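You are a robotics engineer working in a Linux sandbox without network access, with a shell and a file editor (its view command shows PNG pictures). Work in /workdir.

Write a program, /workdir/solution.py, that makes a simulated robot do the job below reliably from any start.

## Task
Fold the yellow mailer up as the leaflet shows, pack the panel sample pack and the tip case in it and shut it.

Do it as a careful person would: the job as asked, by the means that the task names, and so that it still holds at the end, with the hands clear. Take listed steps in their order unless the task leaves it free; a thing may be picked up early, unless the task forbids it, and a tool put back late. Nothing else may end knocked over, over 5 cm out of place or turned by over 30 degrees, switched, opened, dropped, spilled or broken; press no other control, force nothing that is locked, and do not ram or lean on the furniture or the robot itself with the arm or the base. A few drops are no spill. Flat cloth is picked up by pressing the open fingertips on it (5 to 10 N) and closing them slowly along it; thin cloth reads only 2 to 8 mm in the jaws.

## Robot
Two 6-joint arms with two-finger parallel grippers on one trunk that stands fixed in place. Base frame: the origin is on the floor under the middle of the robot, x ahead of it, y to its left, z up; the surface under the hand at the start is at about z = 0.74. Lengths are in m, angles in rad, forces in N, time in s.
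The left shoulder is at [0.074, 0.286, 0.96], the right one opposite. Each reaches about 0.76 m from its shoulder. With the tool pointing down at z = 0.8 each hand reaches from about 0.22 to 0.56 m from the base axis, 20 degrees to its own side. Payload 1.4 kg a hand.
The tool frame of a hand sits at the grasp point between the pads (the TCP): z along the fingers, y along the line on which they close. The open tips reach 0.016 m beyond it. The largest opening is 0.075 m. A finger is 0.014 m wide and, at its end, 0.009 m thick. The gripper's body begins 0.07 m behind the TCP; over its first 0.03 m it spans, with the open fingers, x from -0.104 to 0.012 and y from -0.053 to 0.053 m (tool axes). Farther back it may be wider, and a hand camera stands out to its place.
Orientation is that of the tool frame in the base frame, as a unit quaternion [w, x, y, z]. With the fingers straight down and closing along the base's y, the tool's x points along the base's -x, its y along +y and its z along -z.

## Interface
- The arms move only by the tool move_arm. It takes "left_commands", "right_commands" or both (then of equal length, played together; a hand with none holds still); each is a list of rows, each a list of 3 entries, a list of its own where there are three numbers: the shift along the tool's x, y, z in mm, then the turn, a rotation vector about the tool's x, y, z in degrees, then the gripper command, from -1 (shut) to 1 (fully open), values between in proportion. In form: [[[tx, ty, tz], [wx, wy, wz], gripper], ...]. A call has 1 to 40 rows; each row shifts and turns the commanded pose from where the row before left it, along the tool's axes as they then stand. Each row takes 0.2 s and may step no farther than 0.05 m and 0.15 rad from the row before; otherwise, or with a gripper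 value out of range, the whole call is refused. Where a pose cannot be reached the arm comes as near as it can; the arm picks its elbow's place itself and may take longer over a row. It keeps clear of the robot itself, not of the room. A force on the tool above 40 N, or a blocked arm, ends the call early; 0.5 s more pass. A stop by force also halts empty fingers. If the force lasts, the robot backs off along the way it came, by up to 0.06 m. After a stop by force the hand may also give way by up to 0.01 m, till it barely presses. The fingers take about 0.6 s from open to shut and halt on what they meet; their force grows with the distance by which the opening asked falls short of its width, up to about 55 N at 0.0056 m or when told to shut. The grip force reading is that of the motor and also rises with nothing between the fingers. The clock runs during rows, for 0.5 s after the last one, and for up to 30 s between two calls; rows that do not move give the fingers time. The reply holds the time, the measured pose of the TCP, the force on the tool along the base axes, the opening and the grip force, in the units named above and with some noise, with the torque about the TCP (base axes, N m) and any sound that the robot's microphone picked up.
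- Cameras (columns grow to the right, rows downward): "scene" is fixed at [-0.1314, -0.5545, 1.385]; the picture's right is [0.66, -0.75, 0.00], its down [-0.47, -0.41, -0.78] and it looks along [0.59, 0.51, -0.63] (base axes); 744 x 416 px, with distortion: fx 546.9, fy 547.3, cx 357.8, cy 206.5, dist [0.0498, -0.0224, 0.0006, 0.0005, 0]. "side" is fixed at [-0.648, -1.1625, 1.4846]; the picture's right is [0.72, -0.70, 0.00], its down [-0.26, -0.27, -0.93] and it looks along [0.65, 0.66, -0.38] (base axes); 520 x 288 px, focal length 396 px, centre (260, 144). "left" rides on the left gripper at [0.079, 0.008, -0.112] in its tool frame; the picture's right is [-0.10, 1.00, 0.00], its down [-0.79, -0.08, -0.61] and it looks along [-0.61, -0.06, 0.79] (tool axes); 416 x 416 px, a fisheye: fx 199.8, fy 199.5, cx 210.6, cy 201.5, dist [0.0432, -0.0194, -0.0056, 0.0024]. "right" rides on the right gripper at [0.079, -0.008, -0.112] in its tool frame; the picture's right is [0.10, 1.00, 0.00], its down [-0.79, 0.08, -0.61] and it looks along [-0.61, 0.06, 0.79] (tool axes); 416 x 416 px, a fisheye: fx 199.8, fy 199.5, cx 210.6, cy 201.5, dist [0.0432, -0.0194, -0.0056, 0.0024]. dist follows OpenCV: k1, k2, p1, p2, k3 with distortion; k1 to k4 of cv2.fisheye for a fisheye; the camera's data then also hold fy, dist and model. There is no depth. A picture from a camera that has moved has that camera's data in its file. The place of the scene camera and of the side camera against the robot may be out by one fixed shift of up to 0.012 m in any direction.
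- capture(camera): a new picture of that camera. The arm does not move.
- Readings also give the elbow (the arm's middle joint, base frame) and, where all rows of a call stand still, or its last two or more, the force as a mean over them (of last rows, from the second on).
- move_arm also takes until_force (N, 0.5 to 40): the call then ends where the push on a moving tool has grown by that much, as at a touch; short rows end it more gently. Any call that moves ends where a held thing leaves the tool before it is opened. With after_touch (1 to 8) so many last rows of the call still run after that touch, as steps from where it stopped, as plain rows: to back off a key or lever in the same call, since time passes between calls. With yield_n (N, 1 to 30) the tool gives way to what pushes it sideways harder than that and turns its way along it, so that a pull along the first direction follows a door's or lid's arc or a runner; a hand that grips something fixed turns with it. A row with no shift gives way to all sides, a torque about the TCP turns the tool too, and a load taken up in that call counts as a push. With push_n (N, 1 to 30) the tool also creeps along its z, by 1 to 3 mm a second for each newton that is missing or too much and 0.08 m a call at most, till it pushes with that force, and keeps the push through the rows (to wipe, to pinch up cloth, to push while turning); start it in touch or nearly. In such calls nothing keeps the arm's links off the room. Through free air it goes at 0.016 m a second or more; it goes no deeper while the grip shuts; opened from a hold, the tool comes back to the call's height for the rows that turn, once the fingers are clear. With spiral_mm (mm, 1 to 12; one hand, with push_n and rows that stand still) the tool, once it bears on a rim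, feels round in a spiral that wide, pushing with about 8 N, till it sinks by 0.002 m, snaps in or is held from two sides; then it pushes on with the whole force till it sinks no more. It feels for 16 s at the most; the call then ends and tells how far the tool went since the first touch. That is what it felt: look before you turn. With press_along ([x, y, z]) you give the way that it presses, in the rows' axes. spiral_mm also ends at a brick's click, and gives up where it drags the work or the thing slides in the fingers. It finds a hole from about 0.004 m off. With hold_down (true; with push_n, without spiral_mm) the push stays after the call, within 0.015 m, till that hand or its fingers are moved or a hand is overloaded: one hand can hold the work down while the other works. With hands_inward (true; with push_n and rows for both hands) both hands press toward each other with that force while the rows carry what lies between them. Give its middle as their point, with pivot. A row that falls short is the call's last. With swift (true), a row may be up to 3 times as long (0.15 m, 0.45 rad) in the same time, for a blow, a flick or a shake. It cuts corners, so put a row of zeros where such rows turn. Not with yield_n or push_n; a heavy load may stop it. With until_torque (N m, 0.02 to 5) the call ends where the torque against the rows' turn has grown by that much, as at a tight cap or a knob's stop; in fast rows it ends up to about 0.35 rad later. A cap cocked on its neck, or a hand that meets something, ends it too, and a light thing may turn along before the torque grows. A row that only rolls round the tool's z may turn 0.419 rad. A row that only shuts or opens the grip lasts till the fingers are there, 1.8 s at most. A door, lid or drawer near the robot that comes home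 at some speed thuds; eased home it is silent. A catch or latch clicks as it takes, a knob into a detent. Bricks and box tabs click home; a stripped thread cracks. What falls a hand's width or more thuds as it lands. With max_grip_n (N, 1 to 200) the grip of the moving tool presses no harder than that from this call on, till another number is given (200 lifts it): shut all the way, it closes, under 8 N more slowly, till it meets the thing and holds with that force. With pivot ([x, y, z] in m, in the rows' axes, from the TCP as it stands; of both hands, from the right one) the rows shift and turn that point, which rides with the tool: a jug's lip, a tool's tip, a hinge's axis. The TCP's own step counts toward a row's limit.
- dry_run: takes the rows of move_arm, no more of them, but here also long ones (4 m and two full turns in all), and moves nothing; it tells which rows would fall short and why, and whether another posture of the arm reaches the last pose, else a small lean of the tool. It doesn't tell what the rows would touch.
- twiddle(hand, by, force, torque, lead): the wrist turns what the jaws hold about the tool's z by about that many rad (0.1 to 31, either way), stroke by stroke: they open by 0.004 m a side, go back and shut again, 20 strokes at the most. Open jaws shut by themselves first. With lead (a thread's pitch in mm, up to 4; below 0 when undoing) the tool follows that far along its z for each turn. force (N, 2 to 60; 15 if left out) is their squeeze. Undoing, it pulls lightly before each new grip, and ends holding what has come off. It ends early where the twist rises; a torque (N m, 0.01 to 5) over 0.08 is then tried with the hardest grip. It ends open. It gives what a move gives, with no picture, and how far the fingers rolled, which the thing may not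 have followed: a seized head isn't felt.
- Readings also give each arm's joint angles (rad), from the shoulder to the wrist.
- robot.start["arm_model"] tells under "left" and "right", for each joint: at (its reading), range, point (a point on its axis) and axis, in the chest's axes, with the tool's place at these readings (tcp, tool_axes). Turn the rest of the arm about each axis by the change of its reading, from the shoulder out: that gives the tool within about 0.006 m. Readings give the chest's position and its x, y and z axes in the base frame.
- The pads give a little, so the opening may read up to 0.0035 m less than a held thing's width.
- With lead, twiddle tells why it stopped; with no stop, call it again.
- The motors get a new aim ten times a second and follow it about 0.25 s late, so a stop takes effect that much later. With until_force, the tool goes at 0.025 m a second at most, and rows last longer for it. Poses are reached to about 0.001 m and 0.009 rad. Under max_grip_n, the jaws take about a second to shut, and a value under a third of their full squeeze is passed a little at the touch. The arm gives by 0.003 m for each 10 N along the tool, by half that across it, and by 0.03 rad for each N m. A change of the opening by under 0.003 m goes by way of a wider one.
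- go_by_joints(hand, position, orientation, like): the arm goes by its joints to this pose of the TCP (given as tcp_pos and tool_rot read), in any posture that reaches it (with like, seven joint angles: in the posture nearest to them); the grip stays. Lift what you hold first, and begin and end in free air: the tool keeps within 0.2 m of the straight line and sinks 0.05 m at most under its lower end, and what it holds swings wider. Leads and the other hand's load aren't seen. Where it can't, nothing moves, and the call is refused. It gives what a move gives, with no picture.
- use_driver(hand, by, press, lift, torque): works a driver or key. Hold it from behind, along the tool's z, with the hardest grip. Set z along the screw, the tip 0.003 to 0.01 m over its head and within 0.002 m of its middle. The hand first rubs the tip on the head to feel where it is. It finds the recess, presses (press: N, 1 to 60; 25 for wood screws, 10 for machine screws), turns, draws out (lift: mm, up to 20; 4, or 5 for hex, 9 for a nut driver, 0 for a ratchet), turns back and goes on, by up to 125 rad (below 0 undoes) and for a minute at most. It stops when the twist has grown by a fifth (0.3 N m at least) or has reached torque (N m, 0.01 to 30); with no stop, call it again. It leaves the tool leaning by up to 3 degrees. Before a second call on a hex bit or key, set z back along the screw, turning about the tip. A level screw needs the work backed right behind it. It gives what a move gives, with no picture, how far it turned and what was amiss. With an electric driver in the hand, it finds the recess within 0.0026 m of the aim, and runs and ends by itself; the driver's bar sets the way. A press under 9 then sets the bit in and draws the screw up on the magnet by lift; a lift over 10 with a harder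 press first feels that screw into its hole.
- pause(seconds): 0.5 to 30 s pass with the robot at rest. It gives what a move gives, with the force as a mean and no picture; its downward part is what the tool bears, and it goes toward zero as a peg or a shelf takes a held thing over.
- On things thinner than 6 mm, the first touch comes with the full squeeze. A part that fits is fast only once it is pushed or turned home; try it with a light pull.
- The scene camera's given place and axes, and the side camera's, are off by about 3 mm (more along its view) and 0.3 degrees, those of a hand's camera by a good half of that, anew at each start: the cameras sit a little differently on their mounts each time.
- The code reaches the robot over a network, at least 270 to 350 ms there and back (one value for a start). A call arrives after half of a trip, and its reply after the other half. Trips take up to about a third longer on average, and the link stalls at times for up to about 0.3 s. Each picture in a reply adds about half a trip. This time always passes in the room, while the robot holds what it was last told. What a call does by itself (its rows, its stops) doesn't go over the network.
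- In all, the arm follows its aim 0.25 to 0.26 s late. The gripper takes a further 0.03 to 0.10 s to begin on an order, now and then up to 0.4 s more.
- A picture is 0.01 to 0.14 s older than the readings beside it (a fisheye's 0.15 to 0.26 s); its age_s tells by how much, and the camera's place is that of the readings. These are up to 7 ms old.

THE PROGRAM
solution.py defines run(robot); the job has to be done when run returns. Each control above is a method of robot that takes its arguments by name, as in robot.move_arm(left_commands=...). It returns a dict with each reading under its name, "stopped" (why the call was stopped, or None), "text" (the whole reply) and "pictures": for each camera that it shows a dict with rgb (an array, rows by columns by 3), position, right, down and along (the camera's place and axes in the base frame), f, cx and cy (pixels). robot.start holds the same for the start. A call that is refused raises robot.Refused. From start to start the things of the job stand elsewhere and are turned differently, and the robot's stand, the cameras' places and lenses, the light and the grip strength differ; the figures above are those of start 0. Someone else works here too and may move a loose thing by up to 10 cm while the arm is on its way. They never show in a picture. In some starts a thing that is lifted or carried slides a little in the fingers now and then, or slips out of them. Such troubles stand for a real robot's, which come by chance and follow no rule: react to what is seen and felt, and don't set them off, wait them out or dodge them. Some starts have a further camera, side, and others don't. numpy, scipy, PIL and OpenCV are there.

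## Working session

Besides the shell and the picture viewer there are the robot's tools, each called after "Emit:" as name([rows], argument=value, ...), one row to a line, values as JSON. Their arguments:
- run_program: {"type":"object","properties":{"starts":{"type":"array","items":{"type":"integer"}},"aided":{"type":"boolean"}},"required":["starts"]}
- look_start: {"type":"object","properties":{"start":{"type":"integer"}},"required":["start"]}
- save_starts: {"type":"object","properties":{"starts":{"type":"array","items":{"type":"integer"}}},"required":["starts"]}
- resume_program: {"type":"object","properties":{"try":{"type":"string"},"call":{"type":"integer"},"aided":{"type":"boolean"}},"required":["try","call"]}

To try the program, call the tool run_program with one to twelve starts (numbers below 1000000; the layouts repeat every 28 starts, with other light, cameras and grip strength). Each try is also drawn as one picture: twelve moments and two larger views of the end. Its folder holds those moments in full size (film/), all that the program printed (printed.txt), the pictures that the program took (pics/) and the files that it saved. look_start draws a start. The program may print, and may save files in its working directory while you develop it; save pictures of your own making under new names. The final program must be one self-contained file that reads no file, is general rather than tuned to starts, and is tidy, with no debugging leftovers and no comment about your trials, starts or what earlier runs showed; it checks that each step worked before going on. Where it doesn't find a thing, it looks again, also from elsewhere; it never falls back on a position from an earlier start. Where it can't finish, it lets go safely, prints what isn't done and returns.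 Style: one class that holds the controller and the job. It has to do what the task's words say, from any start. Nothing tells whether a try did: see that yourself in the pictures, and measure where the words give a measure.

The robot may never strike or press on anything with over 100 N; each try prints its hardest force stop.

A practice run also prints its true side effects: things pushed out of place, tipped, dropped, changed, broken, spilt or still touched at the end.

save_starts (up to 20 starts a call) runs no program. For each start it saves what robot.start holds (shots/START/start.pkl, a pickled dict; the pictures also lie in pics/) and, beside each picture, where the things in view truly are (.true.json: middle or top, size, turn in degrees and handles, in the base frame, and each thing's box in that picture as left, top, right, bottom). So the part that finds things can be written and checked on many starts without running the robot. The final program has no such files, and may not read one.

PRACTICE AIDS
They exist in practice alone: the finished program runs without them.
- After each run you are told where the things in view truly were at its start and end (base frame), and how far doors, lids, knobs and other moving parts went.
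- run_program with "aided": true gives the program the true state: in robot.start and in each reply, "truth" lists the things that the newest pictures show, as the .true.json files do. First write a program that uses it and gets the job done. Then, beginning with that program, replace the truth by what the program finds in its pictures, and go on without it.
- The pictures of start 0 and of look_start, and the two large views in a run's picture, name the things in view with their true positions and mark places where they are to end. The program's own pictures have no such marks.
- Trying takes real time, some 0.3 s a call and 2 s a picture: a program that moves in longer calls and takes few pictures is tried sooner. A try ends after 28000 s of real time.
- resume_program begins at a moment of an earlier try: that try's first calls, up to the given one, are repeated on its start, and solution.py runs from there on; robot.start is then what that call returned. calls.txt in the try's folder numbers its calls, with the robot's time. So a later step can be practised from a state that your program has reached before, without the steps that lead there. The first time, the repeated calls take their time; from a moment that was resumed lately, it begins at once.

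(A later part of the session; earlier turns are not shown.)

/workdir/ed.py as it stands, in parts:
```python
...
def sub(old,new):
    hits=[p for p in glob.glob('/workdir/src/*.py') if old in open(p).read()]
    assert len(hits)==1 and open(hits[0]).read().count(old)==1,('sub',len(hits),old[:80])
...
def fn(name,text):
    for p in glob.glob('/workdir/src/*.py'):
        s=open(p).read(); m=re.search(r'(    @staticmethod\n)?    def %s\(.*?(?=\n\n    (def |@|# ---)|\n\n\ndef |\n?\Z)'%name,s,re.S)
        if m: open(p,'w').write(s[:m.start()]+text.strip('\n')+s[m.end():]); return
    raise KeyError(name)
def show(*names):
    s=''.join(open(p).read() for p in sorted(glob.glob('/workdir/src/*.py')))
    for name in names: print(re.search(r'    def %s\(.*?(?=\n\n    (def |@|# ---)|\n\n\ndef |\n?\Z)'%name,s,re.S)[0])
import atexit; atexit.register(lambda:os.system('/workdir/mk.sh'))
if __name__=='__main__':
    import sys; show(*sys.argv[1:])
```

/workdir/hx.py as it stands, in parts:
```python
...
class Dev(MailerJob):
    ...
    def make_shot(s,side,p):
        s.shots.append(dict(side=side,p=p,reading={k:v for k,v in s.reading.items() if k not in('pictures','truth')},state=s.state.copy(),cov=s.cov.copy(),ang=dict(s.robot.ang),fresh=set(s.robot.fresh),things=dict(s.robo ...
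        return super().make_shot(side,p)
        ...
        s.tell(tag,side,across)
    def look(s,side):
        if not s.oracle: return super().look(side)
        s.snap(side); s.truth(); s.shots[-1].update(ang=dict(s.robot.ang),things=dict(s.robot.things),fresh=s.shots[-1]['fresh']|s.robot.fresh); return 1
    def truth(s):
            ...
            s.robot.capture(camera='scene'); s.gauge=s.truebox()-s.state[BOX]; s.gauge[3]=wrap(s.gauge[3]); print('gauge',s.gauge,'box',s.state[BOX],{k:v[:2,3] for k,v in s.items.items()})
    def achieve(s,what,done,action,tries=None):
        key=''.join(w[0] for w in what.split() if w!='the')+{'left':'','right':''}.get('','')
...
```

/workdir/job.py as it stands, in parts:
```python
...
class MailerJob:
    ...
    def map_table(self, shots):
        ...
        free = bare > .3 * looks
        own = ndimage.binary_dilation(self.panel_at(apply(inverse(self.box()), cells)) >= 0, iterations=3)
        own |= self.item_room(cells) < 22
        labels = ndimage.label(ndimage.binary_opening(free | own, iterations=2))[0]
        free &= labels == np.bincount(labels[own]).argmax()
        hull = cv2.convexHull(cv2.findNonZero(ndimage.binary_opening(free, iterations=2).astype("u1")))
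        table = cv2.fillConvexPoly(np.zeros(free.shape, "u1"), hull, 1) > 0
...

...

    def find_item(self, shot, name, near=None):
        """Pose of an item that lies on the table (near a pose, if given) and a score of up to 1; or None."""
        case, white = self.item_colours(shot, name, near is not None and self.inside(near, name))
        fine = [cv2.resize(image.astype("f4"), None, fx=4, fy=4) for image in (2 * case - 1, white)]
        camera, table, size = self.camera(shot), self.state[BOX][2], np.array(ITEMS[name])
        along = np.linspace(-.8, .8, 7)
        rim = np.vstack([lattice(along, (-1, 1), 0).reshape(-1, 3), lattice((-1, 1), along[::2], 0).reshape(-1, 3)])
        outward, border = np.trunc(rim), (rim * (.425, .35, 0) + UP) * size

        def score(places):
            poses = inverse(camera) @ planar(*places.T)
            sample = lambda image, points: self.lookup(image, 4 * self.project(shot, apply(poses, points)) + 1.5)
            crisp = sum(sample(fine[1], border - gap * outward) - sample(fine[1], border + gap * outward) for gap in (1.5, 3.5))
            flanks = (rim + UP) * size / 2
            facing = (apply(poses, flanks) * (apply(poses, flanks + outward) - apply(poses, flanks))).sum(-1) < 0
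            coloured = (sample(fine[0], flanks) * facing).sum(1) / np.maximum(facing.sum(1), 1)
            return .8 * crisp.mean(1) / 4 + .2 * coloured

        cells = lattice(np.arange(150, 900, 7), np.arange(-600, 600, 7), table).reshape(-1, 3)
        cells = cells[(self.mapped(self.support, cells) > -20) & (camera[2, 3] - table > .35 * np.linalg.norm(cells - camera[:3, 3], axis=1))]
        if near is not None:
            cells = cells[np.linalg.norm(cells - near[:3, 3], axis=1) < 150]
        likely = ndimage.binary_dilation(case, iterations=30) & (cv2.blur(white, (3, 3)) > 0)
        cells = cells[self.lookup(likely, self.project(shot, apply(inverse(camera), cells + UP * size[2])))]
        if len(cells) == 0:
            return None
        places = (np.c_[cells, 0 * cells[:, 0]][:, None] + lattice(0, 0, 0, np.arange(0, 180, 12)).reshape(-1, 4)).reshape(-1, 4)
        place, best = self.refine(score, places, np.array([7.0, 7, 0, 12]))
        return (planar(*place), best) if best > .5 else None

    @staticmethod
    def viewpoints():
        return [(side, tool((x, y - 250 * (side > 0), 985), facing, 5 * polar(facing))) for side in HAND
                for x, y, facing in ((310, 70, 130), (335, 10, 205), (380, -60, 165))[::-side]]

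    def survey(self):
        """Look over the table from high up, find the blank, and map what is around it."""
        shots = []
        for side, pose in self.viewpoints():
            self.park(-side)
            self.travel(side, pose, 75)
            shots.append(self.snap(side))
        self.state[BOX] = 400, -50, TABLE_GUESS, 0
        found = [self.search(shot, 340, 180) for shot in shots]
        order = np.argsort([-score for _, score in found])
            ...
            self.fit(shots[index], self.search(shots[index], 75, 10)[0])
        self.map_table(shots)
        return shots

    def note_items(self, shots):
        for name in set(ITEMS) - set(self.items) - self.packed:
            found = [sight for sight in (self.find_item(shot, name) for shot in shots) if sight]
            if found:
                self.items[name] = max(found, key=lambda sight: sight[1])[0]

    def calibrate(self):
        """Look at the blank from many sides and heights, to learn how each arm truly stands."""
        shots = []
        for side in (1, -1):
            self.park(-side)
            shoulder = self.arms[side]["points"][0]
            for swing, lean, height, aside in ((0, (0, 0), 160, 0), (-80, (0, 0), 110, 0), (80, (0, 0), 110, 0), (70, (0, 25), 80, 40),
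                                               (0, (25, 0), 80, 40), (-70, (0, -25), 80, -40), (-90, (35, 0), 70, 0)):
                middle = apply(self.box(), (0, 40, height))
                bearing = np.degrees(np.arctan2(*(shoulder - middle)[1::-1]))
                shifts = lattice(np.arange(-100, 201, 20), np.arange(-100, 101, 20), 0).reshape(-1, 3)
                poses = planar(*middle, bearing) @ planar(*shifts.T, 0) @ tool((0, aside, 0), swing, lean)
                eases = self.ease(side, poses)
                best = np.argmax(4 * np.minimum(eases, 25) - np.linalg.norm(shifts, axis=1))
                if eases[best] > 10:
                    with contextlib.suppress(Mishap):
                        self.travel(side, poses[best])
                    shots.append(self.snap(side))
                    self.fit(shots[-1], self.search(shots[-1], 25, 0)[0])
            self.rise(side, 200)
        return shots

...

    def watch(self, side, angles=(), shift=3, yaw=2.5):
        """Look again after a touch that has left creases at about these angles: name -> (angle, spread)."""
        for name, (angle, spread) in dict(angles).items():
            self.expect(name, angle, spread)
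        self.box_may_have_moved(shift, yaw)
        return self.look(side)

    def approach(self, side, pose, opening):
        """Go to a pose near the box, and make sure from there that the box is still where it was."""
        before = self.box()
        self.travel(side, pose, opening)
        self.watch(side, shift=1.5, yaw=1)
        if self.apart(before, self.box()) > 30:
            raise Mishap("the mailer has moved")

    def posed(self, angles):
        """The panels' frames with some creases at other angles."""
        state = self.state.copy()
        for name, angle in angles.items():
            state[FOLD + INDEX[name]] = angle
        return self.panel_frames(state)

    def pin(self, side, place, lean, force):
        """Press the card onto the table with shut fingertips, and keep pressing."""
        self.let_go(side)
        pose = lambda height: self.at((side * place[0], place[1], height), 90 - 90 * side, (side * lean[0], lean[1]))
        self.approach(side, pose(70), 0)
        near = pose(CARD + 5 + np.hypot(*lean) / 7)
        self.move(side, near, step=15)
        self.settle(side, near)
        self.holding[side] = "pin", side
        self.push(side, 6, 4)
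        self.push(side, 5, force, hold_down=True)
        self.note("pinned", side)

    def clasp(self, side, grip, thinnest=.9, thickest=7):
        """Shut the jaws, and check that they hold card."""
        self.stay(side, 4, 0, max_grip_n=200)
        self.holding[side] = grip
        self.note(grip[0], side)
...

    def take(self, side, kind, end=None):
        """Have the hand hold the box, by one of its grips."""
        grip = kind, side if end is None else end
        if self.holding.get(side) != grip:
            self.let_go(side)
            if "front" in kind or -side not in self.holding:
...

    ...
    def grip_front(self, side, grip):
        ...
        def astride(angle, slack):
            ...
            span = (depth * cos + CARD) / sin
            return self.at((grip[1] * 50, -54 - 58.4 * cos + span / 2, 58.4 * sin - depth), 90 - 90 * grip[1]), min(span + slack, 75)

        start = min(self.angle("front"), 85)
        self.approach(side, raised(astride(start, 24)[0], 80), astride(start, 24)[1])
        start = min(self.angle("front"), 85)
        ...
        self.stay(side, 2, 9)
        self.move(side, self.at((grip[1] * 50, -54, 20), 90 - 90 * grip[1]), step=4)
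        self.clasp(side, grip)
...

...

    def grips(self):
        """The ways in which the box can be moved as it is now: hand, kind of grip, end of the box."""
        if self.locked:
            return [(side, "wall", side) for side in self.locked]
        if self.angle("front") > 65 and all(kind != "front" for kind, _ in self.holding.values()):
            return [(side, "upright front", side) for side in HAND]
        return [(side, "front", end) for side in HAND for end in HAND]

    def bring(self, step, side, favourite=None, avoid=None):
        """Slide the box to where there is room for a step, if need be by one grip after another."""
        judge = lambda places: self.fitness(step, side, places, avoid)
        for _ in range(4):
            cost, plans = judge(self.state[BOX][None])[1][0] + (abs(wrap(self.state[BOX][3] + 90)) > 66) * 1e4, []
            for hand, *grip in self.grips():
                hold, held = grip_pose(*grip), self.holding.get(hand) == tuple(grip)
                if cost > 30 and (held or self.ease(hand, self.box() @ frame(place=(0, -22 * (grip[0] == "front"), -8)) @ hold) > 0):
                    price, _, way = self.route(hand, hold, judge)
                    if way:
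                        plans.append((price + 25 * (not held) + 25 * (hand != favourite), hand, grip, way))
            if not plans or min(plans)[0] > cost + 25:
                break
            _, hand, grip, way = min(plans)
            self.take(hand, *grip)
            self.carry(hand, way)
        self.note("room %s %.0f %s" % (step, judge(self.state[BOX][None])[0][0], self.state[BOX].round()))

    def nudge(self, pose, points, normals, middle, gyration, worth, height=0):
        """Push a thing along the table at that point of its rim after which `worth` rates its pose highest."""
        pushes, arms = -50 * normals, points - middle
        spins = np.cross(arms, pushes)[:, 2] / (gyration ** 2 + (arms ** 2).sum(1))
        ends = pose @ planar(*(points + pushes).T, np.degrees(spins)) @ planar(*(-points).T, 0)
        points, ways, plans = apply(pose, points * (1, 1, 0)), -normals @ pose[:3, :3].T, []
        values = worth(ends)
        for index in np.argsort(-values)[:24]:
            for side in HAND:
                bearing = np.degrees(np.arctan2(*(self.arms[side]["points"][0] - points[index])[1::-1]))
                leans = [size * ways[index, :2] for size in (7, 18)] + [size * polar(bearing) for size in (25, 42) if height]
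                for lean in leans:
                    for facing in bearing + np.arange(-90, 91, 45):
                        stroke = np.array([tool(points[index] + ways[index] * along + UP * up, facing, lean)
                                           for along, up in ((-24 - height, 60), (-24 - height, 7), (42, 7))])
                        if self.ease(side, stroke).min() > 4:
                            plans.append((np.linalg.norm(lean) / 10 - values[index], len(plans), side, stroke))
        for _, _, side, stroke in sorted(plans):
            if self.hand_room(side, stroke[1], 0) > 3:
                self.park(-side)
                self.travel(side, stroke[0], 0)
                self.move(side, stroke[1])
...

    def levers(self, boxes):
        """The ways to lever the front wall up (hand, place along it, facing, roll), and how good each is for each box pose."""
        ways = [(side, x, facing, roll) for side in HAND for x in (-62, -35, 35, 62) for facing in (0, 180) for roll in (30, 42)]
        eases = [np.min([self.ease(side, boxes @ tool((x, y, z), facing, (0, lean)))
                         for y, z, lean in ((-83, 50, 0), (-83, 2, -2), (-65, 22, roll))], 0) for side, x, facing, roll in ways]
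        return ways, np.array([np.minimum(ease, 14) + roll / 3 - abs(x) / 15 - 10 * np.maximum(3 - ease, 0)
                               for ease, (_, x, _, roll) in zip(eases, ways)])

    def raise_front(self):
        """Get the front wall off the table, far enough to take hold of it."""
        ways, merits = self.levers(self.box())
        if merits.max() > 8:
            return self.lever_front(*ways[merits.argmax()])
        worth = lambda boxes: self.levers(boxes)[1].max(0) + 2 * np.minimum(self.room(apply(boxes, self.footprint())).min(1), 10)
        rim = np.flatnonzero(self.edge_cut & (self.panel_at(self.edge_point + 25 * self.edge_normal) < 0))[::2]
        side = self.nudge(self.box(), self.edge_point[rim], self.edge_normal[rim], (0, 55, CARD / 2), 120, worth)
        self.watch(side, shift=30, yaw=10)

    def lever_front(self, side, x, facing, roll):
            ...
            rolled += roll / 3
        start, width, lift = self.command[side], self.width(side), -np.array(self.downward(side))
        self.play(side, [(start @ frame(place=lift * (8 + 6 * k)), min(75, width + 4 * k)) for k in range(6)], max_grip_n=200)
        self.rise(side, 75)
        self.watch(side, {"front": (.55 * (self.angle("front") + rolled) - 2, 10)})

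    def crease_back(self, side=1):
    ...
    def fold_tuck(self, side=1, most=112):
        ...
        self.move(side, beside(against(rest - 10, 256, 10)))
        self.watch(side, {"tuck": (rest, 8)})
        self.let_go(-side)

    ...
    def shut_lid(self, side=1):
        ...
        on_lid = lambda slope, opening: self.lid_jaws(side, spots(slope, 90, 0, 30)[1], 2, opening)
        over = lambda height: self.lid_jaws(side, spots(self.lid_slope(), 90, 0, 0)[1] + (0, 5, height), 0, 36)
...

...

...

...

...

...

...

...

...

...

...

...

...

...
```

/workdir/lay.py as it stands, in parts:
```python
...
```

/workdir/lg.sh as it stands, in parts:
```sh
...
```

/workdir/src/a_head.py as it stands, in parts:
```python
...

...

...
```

```bash
cd /workdir && cp -r src old/src_1530 && cat > e1.py <<'E'
from ed import *
# ---- perception wiring
fn('watch','''
    def watch(self, side, angles=(), shift=3, yaw=2.5):
        """Look again after a touch that has left creases at about these angles: name -> (angle, spread)."""
        for name in self.loose_creases():
            self.loosen(FOLD + INDEX[name], 1.5 if self.angle(name) > 15 else .4)
        for name, (angle, spread) in dict(angles).items():
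            self.expect(name, angle, spread)
        self.box_may_have_moved(shift, yaw)
        if self.look(side, list(angles)) > .16:
            raise Mishap("the mailer does not look as it should")

    def vantage(self, side, height, swings=(0,), lean=(0, 0), aside=0):
        """A pose in reach that is nearly over the box, and the room that it has."""
        middle = apply(self.box(), (0, 40 if self.angle("back") < 30 else 0, height))
        bearing = np.degrees(np.arctan2(*(self.arms[side]["points"][0] - middle)[1::-1]))
        shifts = lattice(np.arange(-100, 201, 20), np.arange(-100, 101, 20), 0).reshape(-1, 3)
        poses = np.vstack([planar(*middle, bearing) @ planar(*shifts.T, 0) @ tool((0, aside, 0), swing, lean) for swing in swings])
        rooms = np.minimum(self.ease(side, poses), self.hand_room(side, poses, 75) - 15)
        best = np.argmax(4 * np.minimum(rooms, 25) - np.tile(np.linalg.norm(shifts, axis=1), len(swings)))
        return poses[best], rooms[best]

    def overlook(self, first=1):
        """With both hands free, see from high up how the box stands, and search the table for it if need be."""
        for side in HAND:
            self.let_go(side)
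        for side, pose in [(first, None), (-first, None), *self.viewpoints()]:
            self.park(-side)
            self.travel(side, self.vantage(side, 215, (0, 45, -45))[0] if pose is None else pose, 75)
            shot, known = self.snap(side), (self.state.copy(), self.cov.copy())
            if pose is not None:
                self.state = self.search(shot, 340, 180)[0]
            self.box_may_have_moved(5, 3)
            for name in self.loose_creases():
                self.loosen(FOLD + INDEX[name], 4 if self.angle(name) > 15 else 1)
            if self.match(shot, self.loose_creases()) < .08 and shot["card"][self.outline(shot, self.state)].sum() > 1500:
                return
            self.state, self.cov = known
        raise Mishap("the mailer is not in sight")
''')
sub('''        for shift, yaw, names, handicap in ((0, 0, (), 0), (0, 0, touched, 3), (24, 10, touched, 8), (0, 0, loose, 12), (130, 40, loose, 25)):
''','''        guesses = [(0, 0, (), 0), (0, 0, touched, 3), (24, 10, touched, 8), (0, 0, loose, 12), (130, 40, loose, 25)]
        for shift, yaw, names, handicap in guesses[:4 if any(grip[0] not in ITEMS for grip in self.holding.values()) else 5]:
''')
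fn('calibrate','''
    def calibrate(self):
        """Look at the blank from many sides and heights, to learn how each arm truly stands."""
        shots = []
        for side in (1, -1):
            self.park(-side)
            for swing, lean, height, aside in ((0, (0, 0), 160, 0), (-80, (0, 0), 110, 0), (80, (0, 0), 110, 0), (70, (0, 25), 80, 40),
                                               (0, (25, 0), 80, 40), (-70, (0, -25), 80, -40), (-90, (35, 0), 70, 0)):
                pose, room = self.vantage(side, height, [swing], lean, aside)
                if room > 10:
                    with contextlib.suppress(Mishap):
                        self.travel(side, pose)
                    shots.append(self.snap(side))
                    self.fit(shots[-1], self.search(shots[-1], 25, 0)[0])
        return shots
''')
sub('''        self.state = np.zeros(FOLD + len(PANELS))
        self.state[BOX] = 350, 0, TABLE_GUESS, -90
        spread = ARM_SPREAD * 2 + SHOT_SPREAD + [100, 100, 8, 50] + [.3] * len(PANELS)
        self.cov = np.diag(np.square(spread))
        self.walls, self.items, self.table_colour = [], {}, {}
''','''        self.walls, self.items, self.sizes, self.table_colour = [], {}, dict(ITEMS), {}
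''')
sub('''        self.explored = self.cleared = False
''','''        self.explored = False
''')
sub('''        self.build_card_model()

    # ------------------------------------------------------------------ pictures
''','''        self.build_card_model()
        self.forget()

    def forget(self):
        """Begin the estimate of the arms' errors and of the blank's place anew."""
        self.state = np.zeros(FOLD + len(PANELS))
        self.state[BOX] = 400, -50, TABLE_GUESS, 0
        self.cov = np.diag(np.square(ARM_SPREAD * 2 + SHOT_SPREAD + [100, 100, 8, 50] + [.3] * len(PANELS)))

    # ------------------------------------------------------------------ pictures
''') if 0 else None
s=open('src/a_head.py').read().replace('''        self.build_card_model()
''','''        self.build_card_model()
        self.forget()

    def forget(self):
        """Begin the estimate of the arms' errors and of the blank's place anew."""
        self.state = np.zeros(FOLD + len(PANELS))
        self.state[BOX] = 400, -50, TABLE_GUESS, 0
        self.cov = np.diag(np.square(ARM_SPREAD * 2 + SHOT_SPREAD + [100, 100, 8, 50] + [.3] * len(PANELS)))
'''); open('src/a_head.py','w').write(s)
sub('''        self.state[BOX] = 400, -50, TABLE_GUESS, 0
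        found = [''','''        self.forget()
        found = [''')
sub('''        self.map_table(shots)
        return shots
''','''        self.map_table(shots)
        return shots, next(shot for shot, (_, score) in zip(shots, found) if score > .7 * found[order[0]][1])
''')
fn('explore','''
    def explore(self):
        """Find everything and learn the arms' errors, which counts only if the blank has lain still meanwhile."""
        shots, first = self.survey()
        shots += self.calibrate()
        side = first["side"]
        self.park(-side)
        self.travel(side, self.corrected(side, first["joints"], first["torques"], self.state))
        if self.apart(*(self.box(self.search(shot, 130, 40)[0]) for shot in (first, self.snap(side)))) > 12:
            raise Mishap("the mailer has moved")
        self.note_items(shots)
        self.map_table(shots)
        self.cov -= self.cov[:, BOX] @ np.linalg.solve(self.cov[BOX, BOX] + .1 * np.eye(4), self.cov[BOX])
        self.explored = True
''')
sub('''                with contextlib.suppress(Mishap):
                    action(side)
''','''                with contextlib.suppress(Mishap):
                    action(side)
        if self.explored and look:
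            with contextlib.suppress(Mishap):
                self.overlook()
''')
sub('def recover(self):','def recover(self, look=True):')
sub('''        self.recover()
        print("Not done''','''        self.recover(look=False)
        print("Not done''')
sub('''        yield "clearing the table", lambda: self.cleared, self.clear_table
''','')
sub('''        hull = cv2.convexHull(cv2.findNonZero(ndimage.binary_opening(free, iterations=2).astype("u1")))''',
    '''        hull = cv2.convexHull(cv2.findNonZero((ndimage.binary_opening(free, iterations=2) | blank).astype("u1")))''')
sub('''        own = ndimage.binary_dilation(self.panel_at(apply(inverse(self.box()), cells)) >= 0, iterations=3)
        own |= self.item_room(cells) < 22
''','''        blank = self.panel_at(apply(inverse(self.box()), cells)) >= 0
        own = ndimage.binary_dilation(blank, iterations=3) | (self.item_room(cells) < 22)
''')
# ---- grips
sub('''def grip_pose(kind, end):
    """Pose in the box frame of a hand that holds the box."""''','''def grip_pose(kind, end, outward=1):
    """Pose in the box frame of a hand that holds the box at one end, with its camera outward (1) or inward (-1)."""''')
sub('''    return tool((50 * end, -54, 24), 90 - 90 * end)''','''    return tool(((56 - 6 * outward) * end, -54, 24), 90 - 90 * end * outward)''')
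sub('''    def take(self, side, kind, end=None):
        """Have the hand hold the box, by one of its grips."""
        grip = kind, side if end is None else end
        if self.holding.get(side) != grip:
''','''    def grip_room(self, side, grip, boxes):
        """How well a grip can be taken with the box at each of the poses."""
        shifts = [(0, 0, -4)] + [(0, -27, -16)] * (grip[0] == "front")
        return np.min([self.ease(side, boxes @ frame(place=shift) @ grip_pose(*grip)) for shift in shifts], 0)

    def take(self, side, kind, end=None, outward=1):
        """Have the hand hold the box, by one of its grips."""
        grip = kind, side if end is None else end, outward
        if self.holding.get(side) != grip:
            if kind in ("front", "upright front", "wall") and self.grip_room(side, grip, self.box()) < -12:
                raise Mishap(f"the {kind} is out of the {HAND[side]} hand's reach")
''')
sub('''            return self.at((grip[1] * 50, -54 - 58.4 * cos + span / 2, 58.4 * sin - depth), 90 - 90 * grip[1]), min(span + slack, 75)
''','''            return shifted(span / 2 - 58.4 * cos, 58.4 * sin - depth - 24), min(span + slack, 75)
''')
sub('''        start = min(self.angle("front"), 85)
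        self.approach(side, raised(astride(start, 24)[0], 80)''','''        shifted = lambda y, z: self.box() @ frame(place=(0, y, z)) @ grip_pose(*grip)
        start = min(self.angle("front"), 85)
        self.approach(side, raised(astride(start, 24)[0], 80)''')
sub('''self.at((grip[1] * 50, -54, 20), 90 - 90 * grip[1])''','shifted(0, -4)')
fn('grips','''
    def grips(self):
        """The ways in which the box can be moved as it is now: hand and grip."""
        if self.locked:
            return [(side, ("wall", side, 1)) for side in self.locked if self.lid_slope() > 70]
        if self.angle("front") > 65 and all(grip[0] != "front" for grip in self.holding.values()):
            return [(side, ("upright front", side, 1)) for side in HAND]
        return [(side, ("front", end, outward)) for side in HAND for end in HAND for outward in (1, -1)]
''')
fn('bring','''
    def bring(self, step, side, favourite=None, avoid=None):
        """Slide the box to where there is room for a step, if need be by one grip after another and with items put aside."""
        judge = lambda places: self.fitness(step, side, places, avoid)
        for _ in range(6):
            cost = judge(self.state[BOX][None])[1][0] + (abs(wrap(self.state[BOX][3] + 90)) > 66) * 1e4
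            plans = [(cost + 25, 0, (), [])]
            usable = [(hand, grip) for hand, grip in self.grips() if self.holding.get(hand) == grip or self.grip_room(hand, grip, self.box()) > 0]
            if step == "book" and not usable:
                self.shove()
                continue
            for hand, grip in usable * int(cost > 30):
                price, _, way = self.route(hand, grip_pose(*grip), judge)
                plans += [(price + 25 * (self.holding.get(hand) != grip) + 25 * (hand != favourite), hand, grip, way)] * bool(way)
            _, hand, grip, way = min(plans)
            needed = [apply(planar(*place), self.footprint(1)) for place in way[2:]]
            needed = np.vstack(needed + [apply(planar(*[self.state[BOX], *way][-1]), self.step_points(step, side, 1))])
            busy = self.distances(np.vstack([needed, apply(self.box(), self.footprint(1))]))
            if step != "pack" and any(self.stage(name, busy) for name in list(self.items) if self.item_room(needed, *set(ITEMS) - {name}).min() < 5):
                continue
            if not way:
                break
            self.take(hand, *grip)
            self.carry(hand, way)
        self.note("room %s %.0f %s" % (step, judge(self.state[BOX][None])[0][0], self.state[BOX].round()))

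    def shove(self):
        """Push the flat blank toward a place where its front wall is in reach."""
        def worth(boxes):
            points = apply(boxes, self.footprint())
            return (np.minimum(self.levers(boxes)[1].max(0), 45) + 2 * np.minimum(self.room(points).min(1), 10)
                    + .5 * np.minimum(self.item_room(points).min(1), 5))

        lying = self.folded(self.panel_frames(self.state), self.edge_owner, self.edge_point)[:, 2] < 5
        rim = np.flatnonzero(lying & self.edge_cut & (self.panel_at(self.edge_point + 25 * self.edge_normal) < 0))[::2]
        side = self.nudge(self.box(), self.edge_point[rim], self.edge_normal[rim], (0, 55, CARD / 2), 120, worth)
        self.box_may_have_moved(25, 8)
        self.overlook(side)
''')
fn('fitness','''
    @staticmethod
    def step_poses(step, side):
        return [(side * hand, tool((side * x, y, z), 90 + side * (facing - 90), (side * lean[0], lean[1])))
                for hand, (x, y, z), facing, lean in STEPS[step]]

    def step_points(self, step, side, every=4):
        """Points of the box frame that the card and the fingertips need in a step."""
        tips = [apply(pose, (0, 0, TIP)) for _, pose in self.step_poses(step, side)]
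        return np.vstack([self.footprint(every)] + tips + [lattice((-214, 214), (110, 165), 20).reshape(-1, 3)] * (step == "book"))

    def fitness(self, step, side, places, avoid=None):
        """How much room a step has with the box at each of the places (x, y, z, yaw), and what that costs."""
        boxes = planar(*places.T)
        points = apply(boxes, self.step_points(step, side))
        floor = apply(boxes, lattice((-75, 75), (-40, 85 if step == "book" else 45), 0).reshape(-1, 3))
        room = np.minimum.reduce([self.ease(hand, boxes @ pose) for hand, pose in self.step_poses(step, side)]
                                 + [self.room(points).min(1) - 6, self.mapped(self.support, floor).min(1) + 8])
        if avoid is not None:
            room = np.minimum(room, cKDTree(avoid).query(points, distance_upper_bound=90)[0].min(1).clip(0, 90) / 2 - 20)
        return room, 3 * np.maximum(22 - room, 0) + 25 * np.maximum(6 - room, 0) + 3 * np.clip(20 - self.item_room(points).min(1), 0, 22)
''')
fn('levers','''
    def levers(self, boxes):
        """The ways to lever the front wall up (hand, place along it, facing, roll), and the room of each for each box pose."""
        ways = [(side, x, facing, roll) for side in HAND for x in (-62, -35, 35, 62) for facing in (0, 180) for roll in (30, 42, 52)]
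        return ways, np.array([np.min([self.item_room(apply(boxes, (x, -120, 0))) - 12]
                                      + [self.ease(side, boxes @ tool((x, y, z), facing, (0, lean)))
                                         for y, z, lean in ((-83, 50, 0), (-83, 2, -2), (-65, 22, roll))], 0) for side, x, facing, roll in ways])
''')
fn('raise_front','''
    def raise_front(self):
        """Get the front wall off the table, far enough to take hold of it."""
        ways, rooms = self.levers(self.box())
        if rooms.max() < 4:
            return self.shove()
        self.lever_front(*ways[np.argmax([min(room, 12) + roll / 3 - abs(x) / 15 - 100 * (room < 4) for room, (_, x, _, roll) in zip(rooms, ways)])])
''')
sub('''        self.rise(side, 75)
        self.watch(side, {"front": (.55 * (self.angle("front") + rolled) - 2, 10)})''','''        self.rise(side, 75)
        self.note("lifted", side)
        self.watch(side, {"front": (.55 * (self.angle("front") + rolled) - 2, 10)}, 7)''')
sub('start @ frame(place=lift * (8 + 6 * k))','start @ frame(place=lift * (8 + 6 * k) + back * min(4 + 4 * k, 10))')
sub('''        start, width, lift = self.command[side], self.width(side), -np.array(self.downward(side))
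''','''        start, width, (_, back, lift) = self.command[side], self.width(side), (inverse(self.box()) @ self.true_pose(side))[:3, :3]
''')
sub('''        self.watch(side, {"tuck": (rest, 8)})
        self.let_go(-side)''','''        self.expect("tuck", rest, 8)
        self.overlook(side)''')
# ---- staging
for n in ('work_area','clear_table'): fn(n,'@@')
for p in glob.glob('src/*.py'):
    s=open(p).read().replace('@@\n\n','')
    if 'a_head' not in p: s=s.replace('ITEMS[','self.sizes[')
    open(p,'w').write(s)
sub('''    @staticmethod
    def item_grips(name, plain):''','''    def item_grips(self, name, plain):''')
fn('stage','''
    def stage(self, name, busy):
        """Put an item where it is out of the way and easy to take. Tells whether it was moved."""
        if self.moves[name] > 3:
            return False
        self.moves[name] += 1
        if self.best_grip(name, False)[0] < 3:
            self.rake(name)
            return True
        places = lattice(np.arange(200, 620, 15), np.arange(-480, 320, 15), self.state[BOX][2], np.arange(0, 360, 20)).reshape(-1, 4)
        spots, plans = planar(*places[(self.mapped(busy, places) > 20) & (self.mapped(self.support, places) > 15)].T), []
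        merits = self.spot_merit(name, spots, busy)
        spots, merits = spots[merits > 0], merits[merits > 0]
        merits = (np.minimum(merits, 20) + np.minimum(self.mapped(busy, spots[:, :3, 3]), 130) / 6
                  - np.linalg.norm(spots[:, :3, 3] - self.items[name][:3, 3], axis=1) / 50)
        for side in HAND:
            room, _, grip = self.best_grip(name, False, hands=[side])
            order = np.argsort(-merits)[:3000 * (room >= 3)]
            for index in order[self.ease(side, spots[order] @ grip) > 6][:200]:
                if self.hand_room(side, spots[index] @ grip, self.sizes[name][1] + 16, name) > 4:
                    plans.append((merits[index] + min(room, 10), side, grip, spots[index]))
                    break
        if plans:
            self.note("stage %s %.0f %s" % (name, max(plans)[0], max(plans)[3][:2, 3]))
            _, side, grip, spot = max(plans)
            self.pick(name, side, grip)
            self.travel(side, raised(spot @ grip, 50))
            self.check_hold(side)
            self.items[name] = spot
            self.set_down(side, raised(spot @ grip, 1), 60, 16)
            self.sight_item(side, name)
        return bool(plans)
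''')
sub('''        self.note("picked", side)
        if self.holds(side):
            self.move(side, raised(goal, 45))
        if not self.holds(side):
            raise Mishap(f"the {HAND[side]} hand missed the {name}")
''','''        self.note("picked", side)
        self.check_hold(side)
        self.move(side, raised(goal, 45))
        self.check_hold(side)

    def check_hold(self, side):
        if not self.holds(side):
            raise Mishap(f"the {self.holding[side][0]} is not in the {HAND[side]} hand")
''')
sub('''        if not self.holds(side):
            raise Mishap(f"the {name} has slipped out")
''','''        self.check_hold(side)
''')
sub('''        for _ in range(6):
            cost = judge(''','''        for _ in range(6):
            self.find_items()
            cost = judge(''')
fn('find_item','''
    def find_item(self, shot, name, near=None):
        """Score, pose and size of an item that lies on the table (near a pose, if given): by its label, or else by its outline."""
        case, white = self.item_colours(shot, name, near is not None and self.inside(near, name))
        fine = [cv2.resize(image.astype("f4"), None, fx=4, fy=4) for image in (2 * case - 1, white)]
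        camera, table, (length, width, height) = self.camera(shot), self.state[BOX][2], ITEMS[name]
        sample = lambda image, poses, points: self.lookup(image, 4 * self.project(shot, apply(poses, points)) + 1.5)
        facing = lambda poses, points, normals: (apply(poses, points) * (normals @ np.swapaxes(poses[:, :3, :3], 1, 2))).sum(-1) < 0
        along = np.linspace(-.8, .8, 7)
        rim = np.vstack([lattice(along, (-1, 1), 0).reshape(-1, 3), lattice((-1, 1), along[::2], 0).reshape(-1, 3)])
        edges = np.vstack([rim + UP, rim - UP, lattice((-1, 1), (-1, 1), 0).reshape(-1, 3)])

        def by_label(size, places):
            poses, outward = inverse(camera) @ planar(*places.T), np.trunc(rim)
            border, flanks = (rim * (.425, .35, 0) + UP) * size, (rim + UP) * size / 2
            crisp = sum(sample(fine[1], poses, border - gap * outward) - sample(fine[1], poses, border + gap * outward) for gap in (1.5, 3.5))
            seen = facing(poses, flanks, outward)
            return .8 * crisp.mean(1) / 4 + .2 * (sample(fine[0], poses, flanks) * seen).sum(1) / np.maximum(seen.sum(1), 1)

        def by_outline(size, places):
            poses, points, outward = inverse(camera) @ planar(*places.T), (edges + UP) * size / 2, np.trunc(edges)
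            one = np.eye(3)[np.abs(outward).argmax(1)] * outward
            contour = facing(poses, points, one) ^ facing(poses, points, outward - one)
            steps = sum(sample(fine[0], poses, points - 1.8 * outward) - sample(fine[0], poses, points + gap * outward) for gap in (2, 5))
            return .8 * (steps * contour).sum(1) / contour.sum(1) / 4

        cells = lattice(np.arange(150, 900, 7), np.arange(-600, 600, 7), table).reshape(-1, 3)
        cells = cells[(self.mapped(self.support, cells) > -20) & (camera[2, 3] - table > .35 * np.linalg.norm(cells - camera[:3, 3], axis=1))]
        if near is not None:
            cells = cells[np.linalg.norm(cells - near[:3, 3], axis=1) < 150]
        labelled = ndimage.binary_dilation(case, iterations=30) & (cv2.blur(white, (3, 3)) > 0)
        solid = ndimage.binary_dilation(ndimage.binary_opening(case, np.ones((3, 3))), iterations=3)
        found = []
        for score, size, likely in ((by_label, (length, width, height), labelled), (by_outline, (length, width, height), solid),
                                    (by_outline, (length, height, width), solid)):
            middles = cells[self.lookup(likely, self.project(shot, apply(inverse(camera), cells + UP * height)))]
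            if len(middles) and not (found and found[0][0] > .5 and found[0][3] is by_label):
                places = (np.c_[middles, 0 * middles[:, 0]][:, None] + lattice(0, 0, 0, np.arange(0, 180, 12)).reshape(-1, 4)).reshape(-1, 4)
                place, best = self.refine(partial(score, size), places, np.array([7.0, 7, 0, 12]))
                found.append((best, planar(*place), size, score))
        return max((sight[:3] for sight in found if sight[0] > .5), key=lambda sight: sight[0], default=None)
''')
fn('note_items','''
    def note_items(self, shots):
        for name in set(ITEMS) - set(self.items) - self.packed:
            places = [None] + [self.box()] * bool(self.locked)
            found = [sight for sight in (self.find_item(shot, name, near) for shot in shots for near in places) if sight]
            if found:
                _, self.items[name], self.sizes[name] = max(found, key=lambda sight: sight[0])
''')
sub('''        self.items[name] = found[0] @ planar(0, 0, 0, 180 * (abs(wrap(heading(found[0]) - heading(before))) > 90))
''','''        _, pose, self.sizes[name] = found
        self.items[name] = pose @ planar(0, 0, 0, 180 * (abs(wrap(heading(pose) - heading(before))) > 90))
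''')
# ---- lid
sub('''        over = lambda height: self.lid_jaws(side, spots(self.lid_slope(), 90, 0, 0)[1] + (0, 5, height), 0, 36)
''','''        over = lambda height: self.lid_jaws(side, spots(self.lid_slope(), 90, 0, 0)[1] + (0, 13, height), 0, 46)
''')
sub('''        self.approach(side, frame(place=self.box()[:3, 0] * side * 110) @ over(40)[0], 36)
        self.move(side, over(35), over(20))
        self.settle(side, over(20)[0], 1.5)
        self.move(side, over(-5), vee(88, 100, 30, 9), vee(75, 106, 30, 13), step=4)
        self.note("e75", side)
        self.move(side, vee(60, 110, 30, 18), vee(48, 112, 30, 22), step=4)
        self.note("e48", side)
''','''        self.approach(side, frame(place=self.box()[:3, 0] * side * 110) @ over(45)[0], 46)
        slope = self.lid_slope()
        if slope > 70:
            self.move(side, over(45), over(25))
            self.settle(side, over(25)[0], 1.5)
            self.move(side, over(-7), step=4)
        else:
            astride, opening = vee(slope, self.angle("tuck"), 32, 24)
            self.move(side, over(45), (astride @ frame(place=(0, 0, -20)), opening))
            self.settle(side, astride @ frame(place=(0, 0, -20)), 1.5)
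            self.move(side, astride, vee(slope, 90, 30, 22), vee(slope, 112, 30, 22), step=4)
        self.note("astride", side)
        self.move(side, *[vee(*spot) for spot in ((88, 100, 30, 9), (75, 106, 30, 13), (60, 110, 30, 18), (48, 112, 30, 22))
                          if spot[0] < slope + 5], step=4)
        self.note("e48", side)
''')
sub('''        self.watch(side, {"back": (84, 2), "lid": (85, 10), "tuck": (95, 10)}, 6, 4)''','''        self.watch(side, {"back": (84, 2), "lid": (85, 10), "tuck": (95, 10)}, 6, 4)
        self.overlook(side)''')
sub('def achieve(self, what, done, action, tries=7)','def achieve(self, what, done, action, tries=9)')
E
python3 e1.py && python3 - <<'E'
s=open('/workdir/hx.py').read()
s=s.replace('''    def look(s,side):
        if not s.oracle: return super().look(side)
''','''    def match(s,shot,touched=()):
        w=super().match(shot,touched)
        if 'truth' in s.robot.start or s.robot.things:
            fresh=s.robot.fresh; e=' '.join(f'{SH(k).replace(" ","")}{s.angle(k):.0f}/{v:.0f}' for k,v in s.robot.ang.items() if k in fresh and abs(v-s.angle(k))>6)
            b=s.truebox()-s.state[BOX]-s.gauge; b[3]=wrap(b[3]); big=np.abs(b[[0,1,3]]).max()>6
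            if e or big or w>.05: print(f'   see#{s.robot.n} {traceback.extract_stack()[-4].name} wrong{w:.2f} {s.why if w>.05 or big else ""} {e}',b[[0,1,3]].round() if big else '')
        elif w>.05: print(f'   see#{s.robot.n} wrong{w:.2f} {s.why}')
        return w
    def look(s,side,touched=()):
        if not s.oracle: return super().look(side,touched)
''').replace("fresh=s.shots[-1]['fresh']|s.robot.fresh); return 1","fresh=s.shots[-1]['fresh']|s.robot.fresh); return 0").replace("items=dict(s.items),gauge","items=dict(s.items),sizes=dict(s.sizes),gauge")
s=s.replace("def achieve(s,what,done,action,tries=None)","def achieve(s,what,done,action,tries=None)").replace("'rfw':6","'rfw':9")
open('/workdir/hx.py','w').write(s)
s=open('/workdir/mock.py').read().replace("def look(s,side): return 1","def look(s,side,t=()): return 0\n    def overlook(s,first=1): [s.let_go(k) for k in HAND]; print('   overlook room',[round(s.vantage(k,215,(0,45,-45))[1]) for k in HAND])").replace("cleared=False","sizes=dict(ITEMS)")
s=s.replace('''    def nudge(s,*a):
        print('nudge',super().nudge(*a)); raise SystemExit
''','''    def nudge(s,pose,points,normals,middle,gyration,worth,height=0):
        side=super().nudge(pose,points,normals,middle,gyration,worth,height)
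        tip=apply(inverse(pose)@s.true_pose(side),(0,0,TIP)); i=np.linalg.norm((points-42*normals-tip)[:,:2],axis=1).argmin()
        push,arm=-48*normals[i],points[i]-middle; spin=np.cross(arm,push)[2]/(gyration**2+arm@arm); end=pose@planar(*(points[i]+push),np.degrees(spin))@planar(*-points[i],0)
        print('    nudge',side,'item' if height else 'box',points[i][:2].round(),round(worth(pose[None])[0]),round(worth(end[None])[0]))
        if height: s.items[[k for k,v in s.items.items() if v is pose][0]]=end
        else: s.set_box(end)
        return side
''').replace("'ct','rfw'","'rfw','fbw'")
open('/workdir/mock.py','w').write(s)
s=open('/workdir/mv.py').read().replace("d.__dict__.update(copy.deepcopy(m['d']))","d.sizes=dict(ITEMS); d.__dict__.update(copy.deepcopy(m['d']))")
open('/workdir/mv.py','w').write(s)
E
cat > t2.py <<'E'
from mock import *
import mock,hx
from lay import SRC
from mv import draw,tile
for k in map(int,sys.argv[2:]):
    m=pickle.load(open(f'runs/{SRC[k][0]}_start{k}/marks.pkl','rb'))[SRC[k][1]]; d=M.__new__(M); d.__dict__.update(dict(locked=set(),moves=dict.fromkeys(ITEMS,0),clicks=0,holding={},packed=set(),explored=True,sizes=dict(ITEMS))); d.__dict__.update(m['d']); d.build_card_model(); d.robot=Mock(d)
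    print('\nLAYOUT',k); d.go(None,sys.argv[1])
E
export MALLOC_TRIM_THRESHOLD_=1000000000 MALLOC_MMAP_THRESHOLD_=1000000000 OPENBLAS_NUM_THREADS=1; time python3 t2.py sl 2
```

```text
LAYOUT 2
fm rfw     nudge -1 box [-195.   49.] -11 -19
   overlook room [-26, 22]
rfw2     nudge 1 box [-107.  110.] -19 -9
   overlook room [-40, 21]
rfw3     nudge 1 box [ 72. 228.] -9 -9
   overlook room [-27, 20]
rfw4     nudge 1 box [-134.   63.] -9 -9
   overlook room [-46, 22]
rfw5     nudge 1 box [ 71. 255.] -9 -9
   overlook room [-28, 19]
rfw6     nudge 1 box [211. -43.] -9 -9
   overlook room [-27, 18]
rfw7     nudge 1 box [ 71. 255.] -9 -9
   overlook room [3, 15]
rfw8     nudge 1 box [ 71. 255.] -9 -9
   overlook room [5, 11]
rfw9     nudge 1 box [ 74. 218.] -9 -9
   overlook room [0, 11]
!! Not done: raising the front wall, folding the back wall, folding the front wall, folding the left back ear, folding the left front ear, folding the right back ear, folding the right front ear, rolling the right wall, rolling the left wall, packing the tip case, packing the sample pack, folding the right wing, folding the tuck flap, folding the left wing, shutting the lid
Not done: raising the front wall, folding the back wall, folding the front wall, folding t
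end  fm:0 rfw:9
real	0m21.902s
user	0m18.332s
sys	0m1.763s
```

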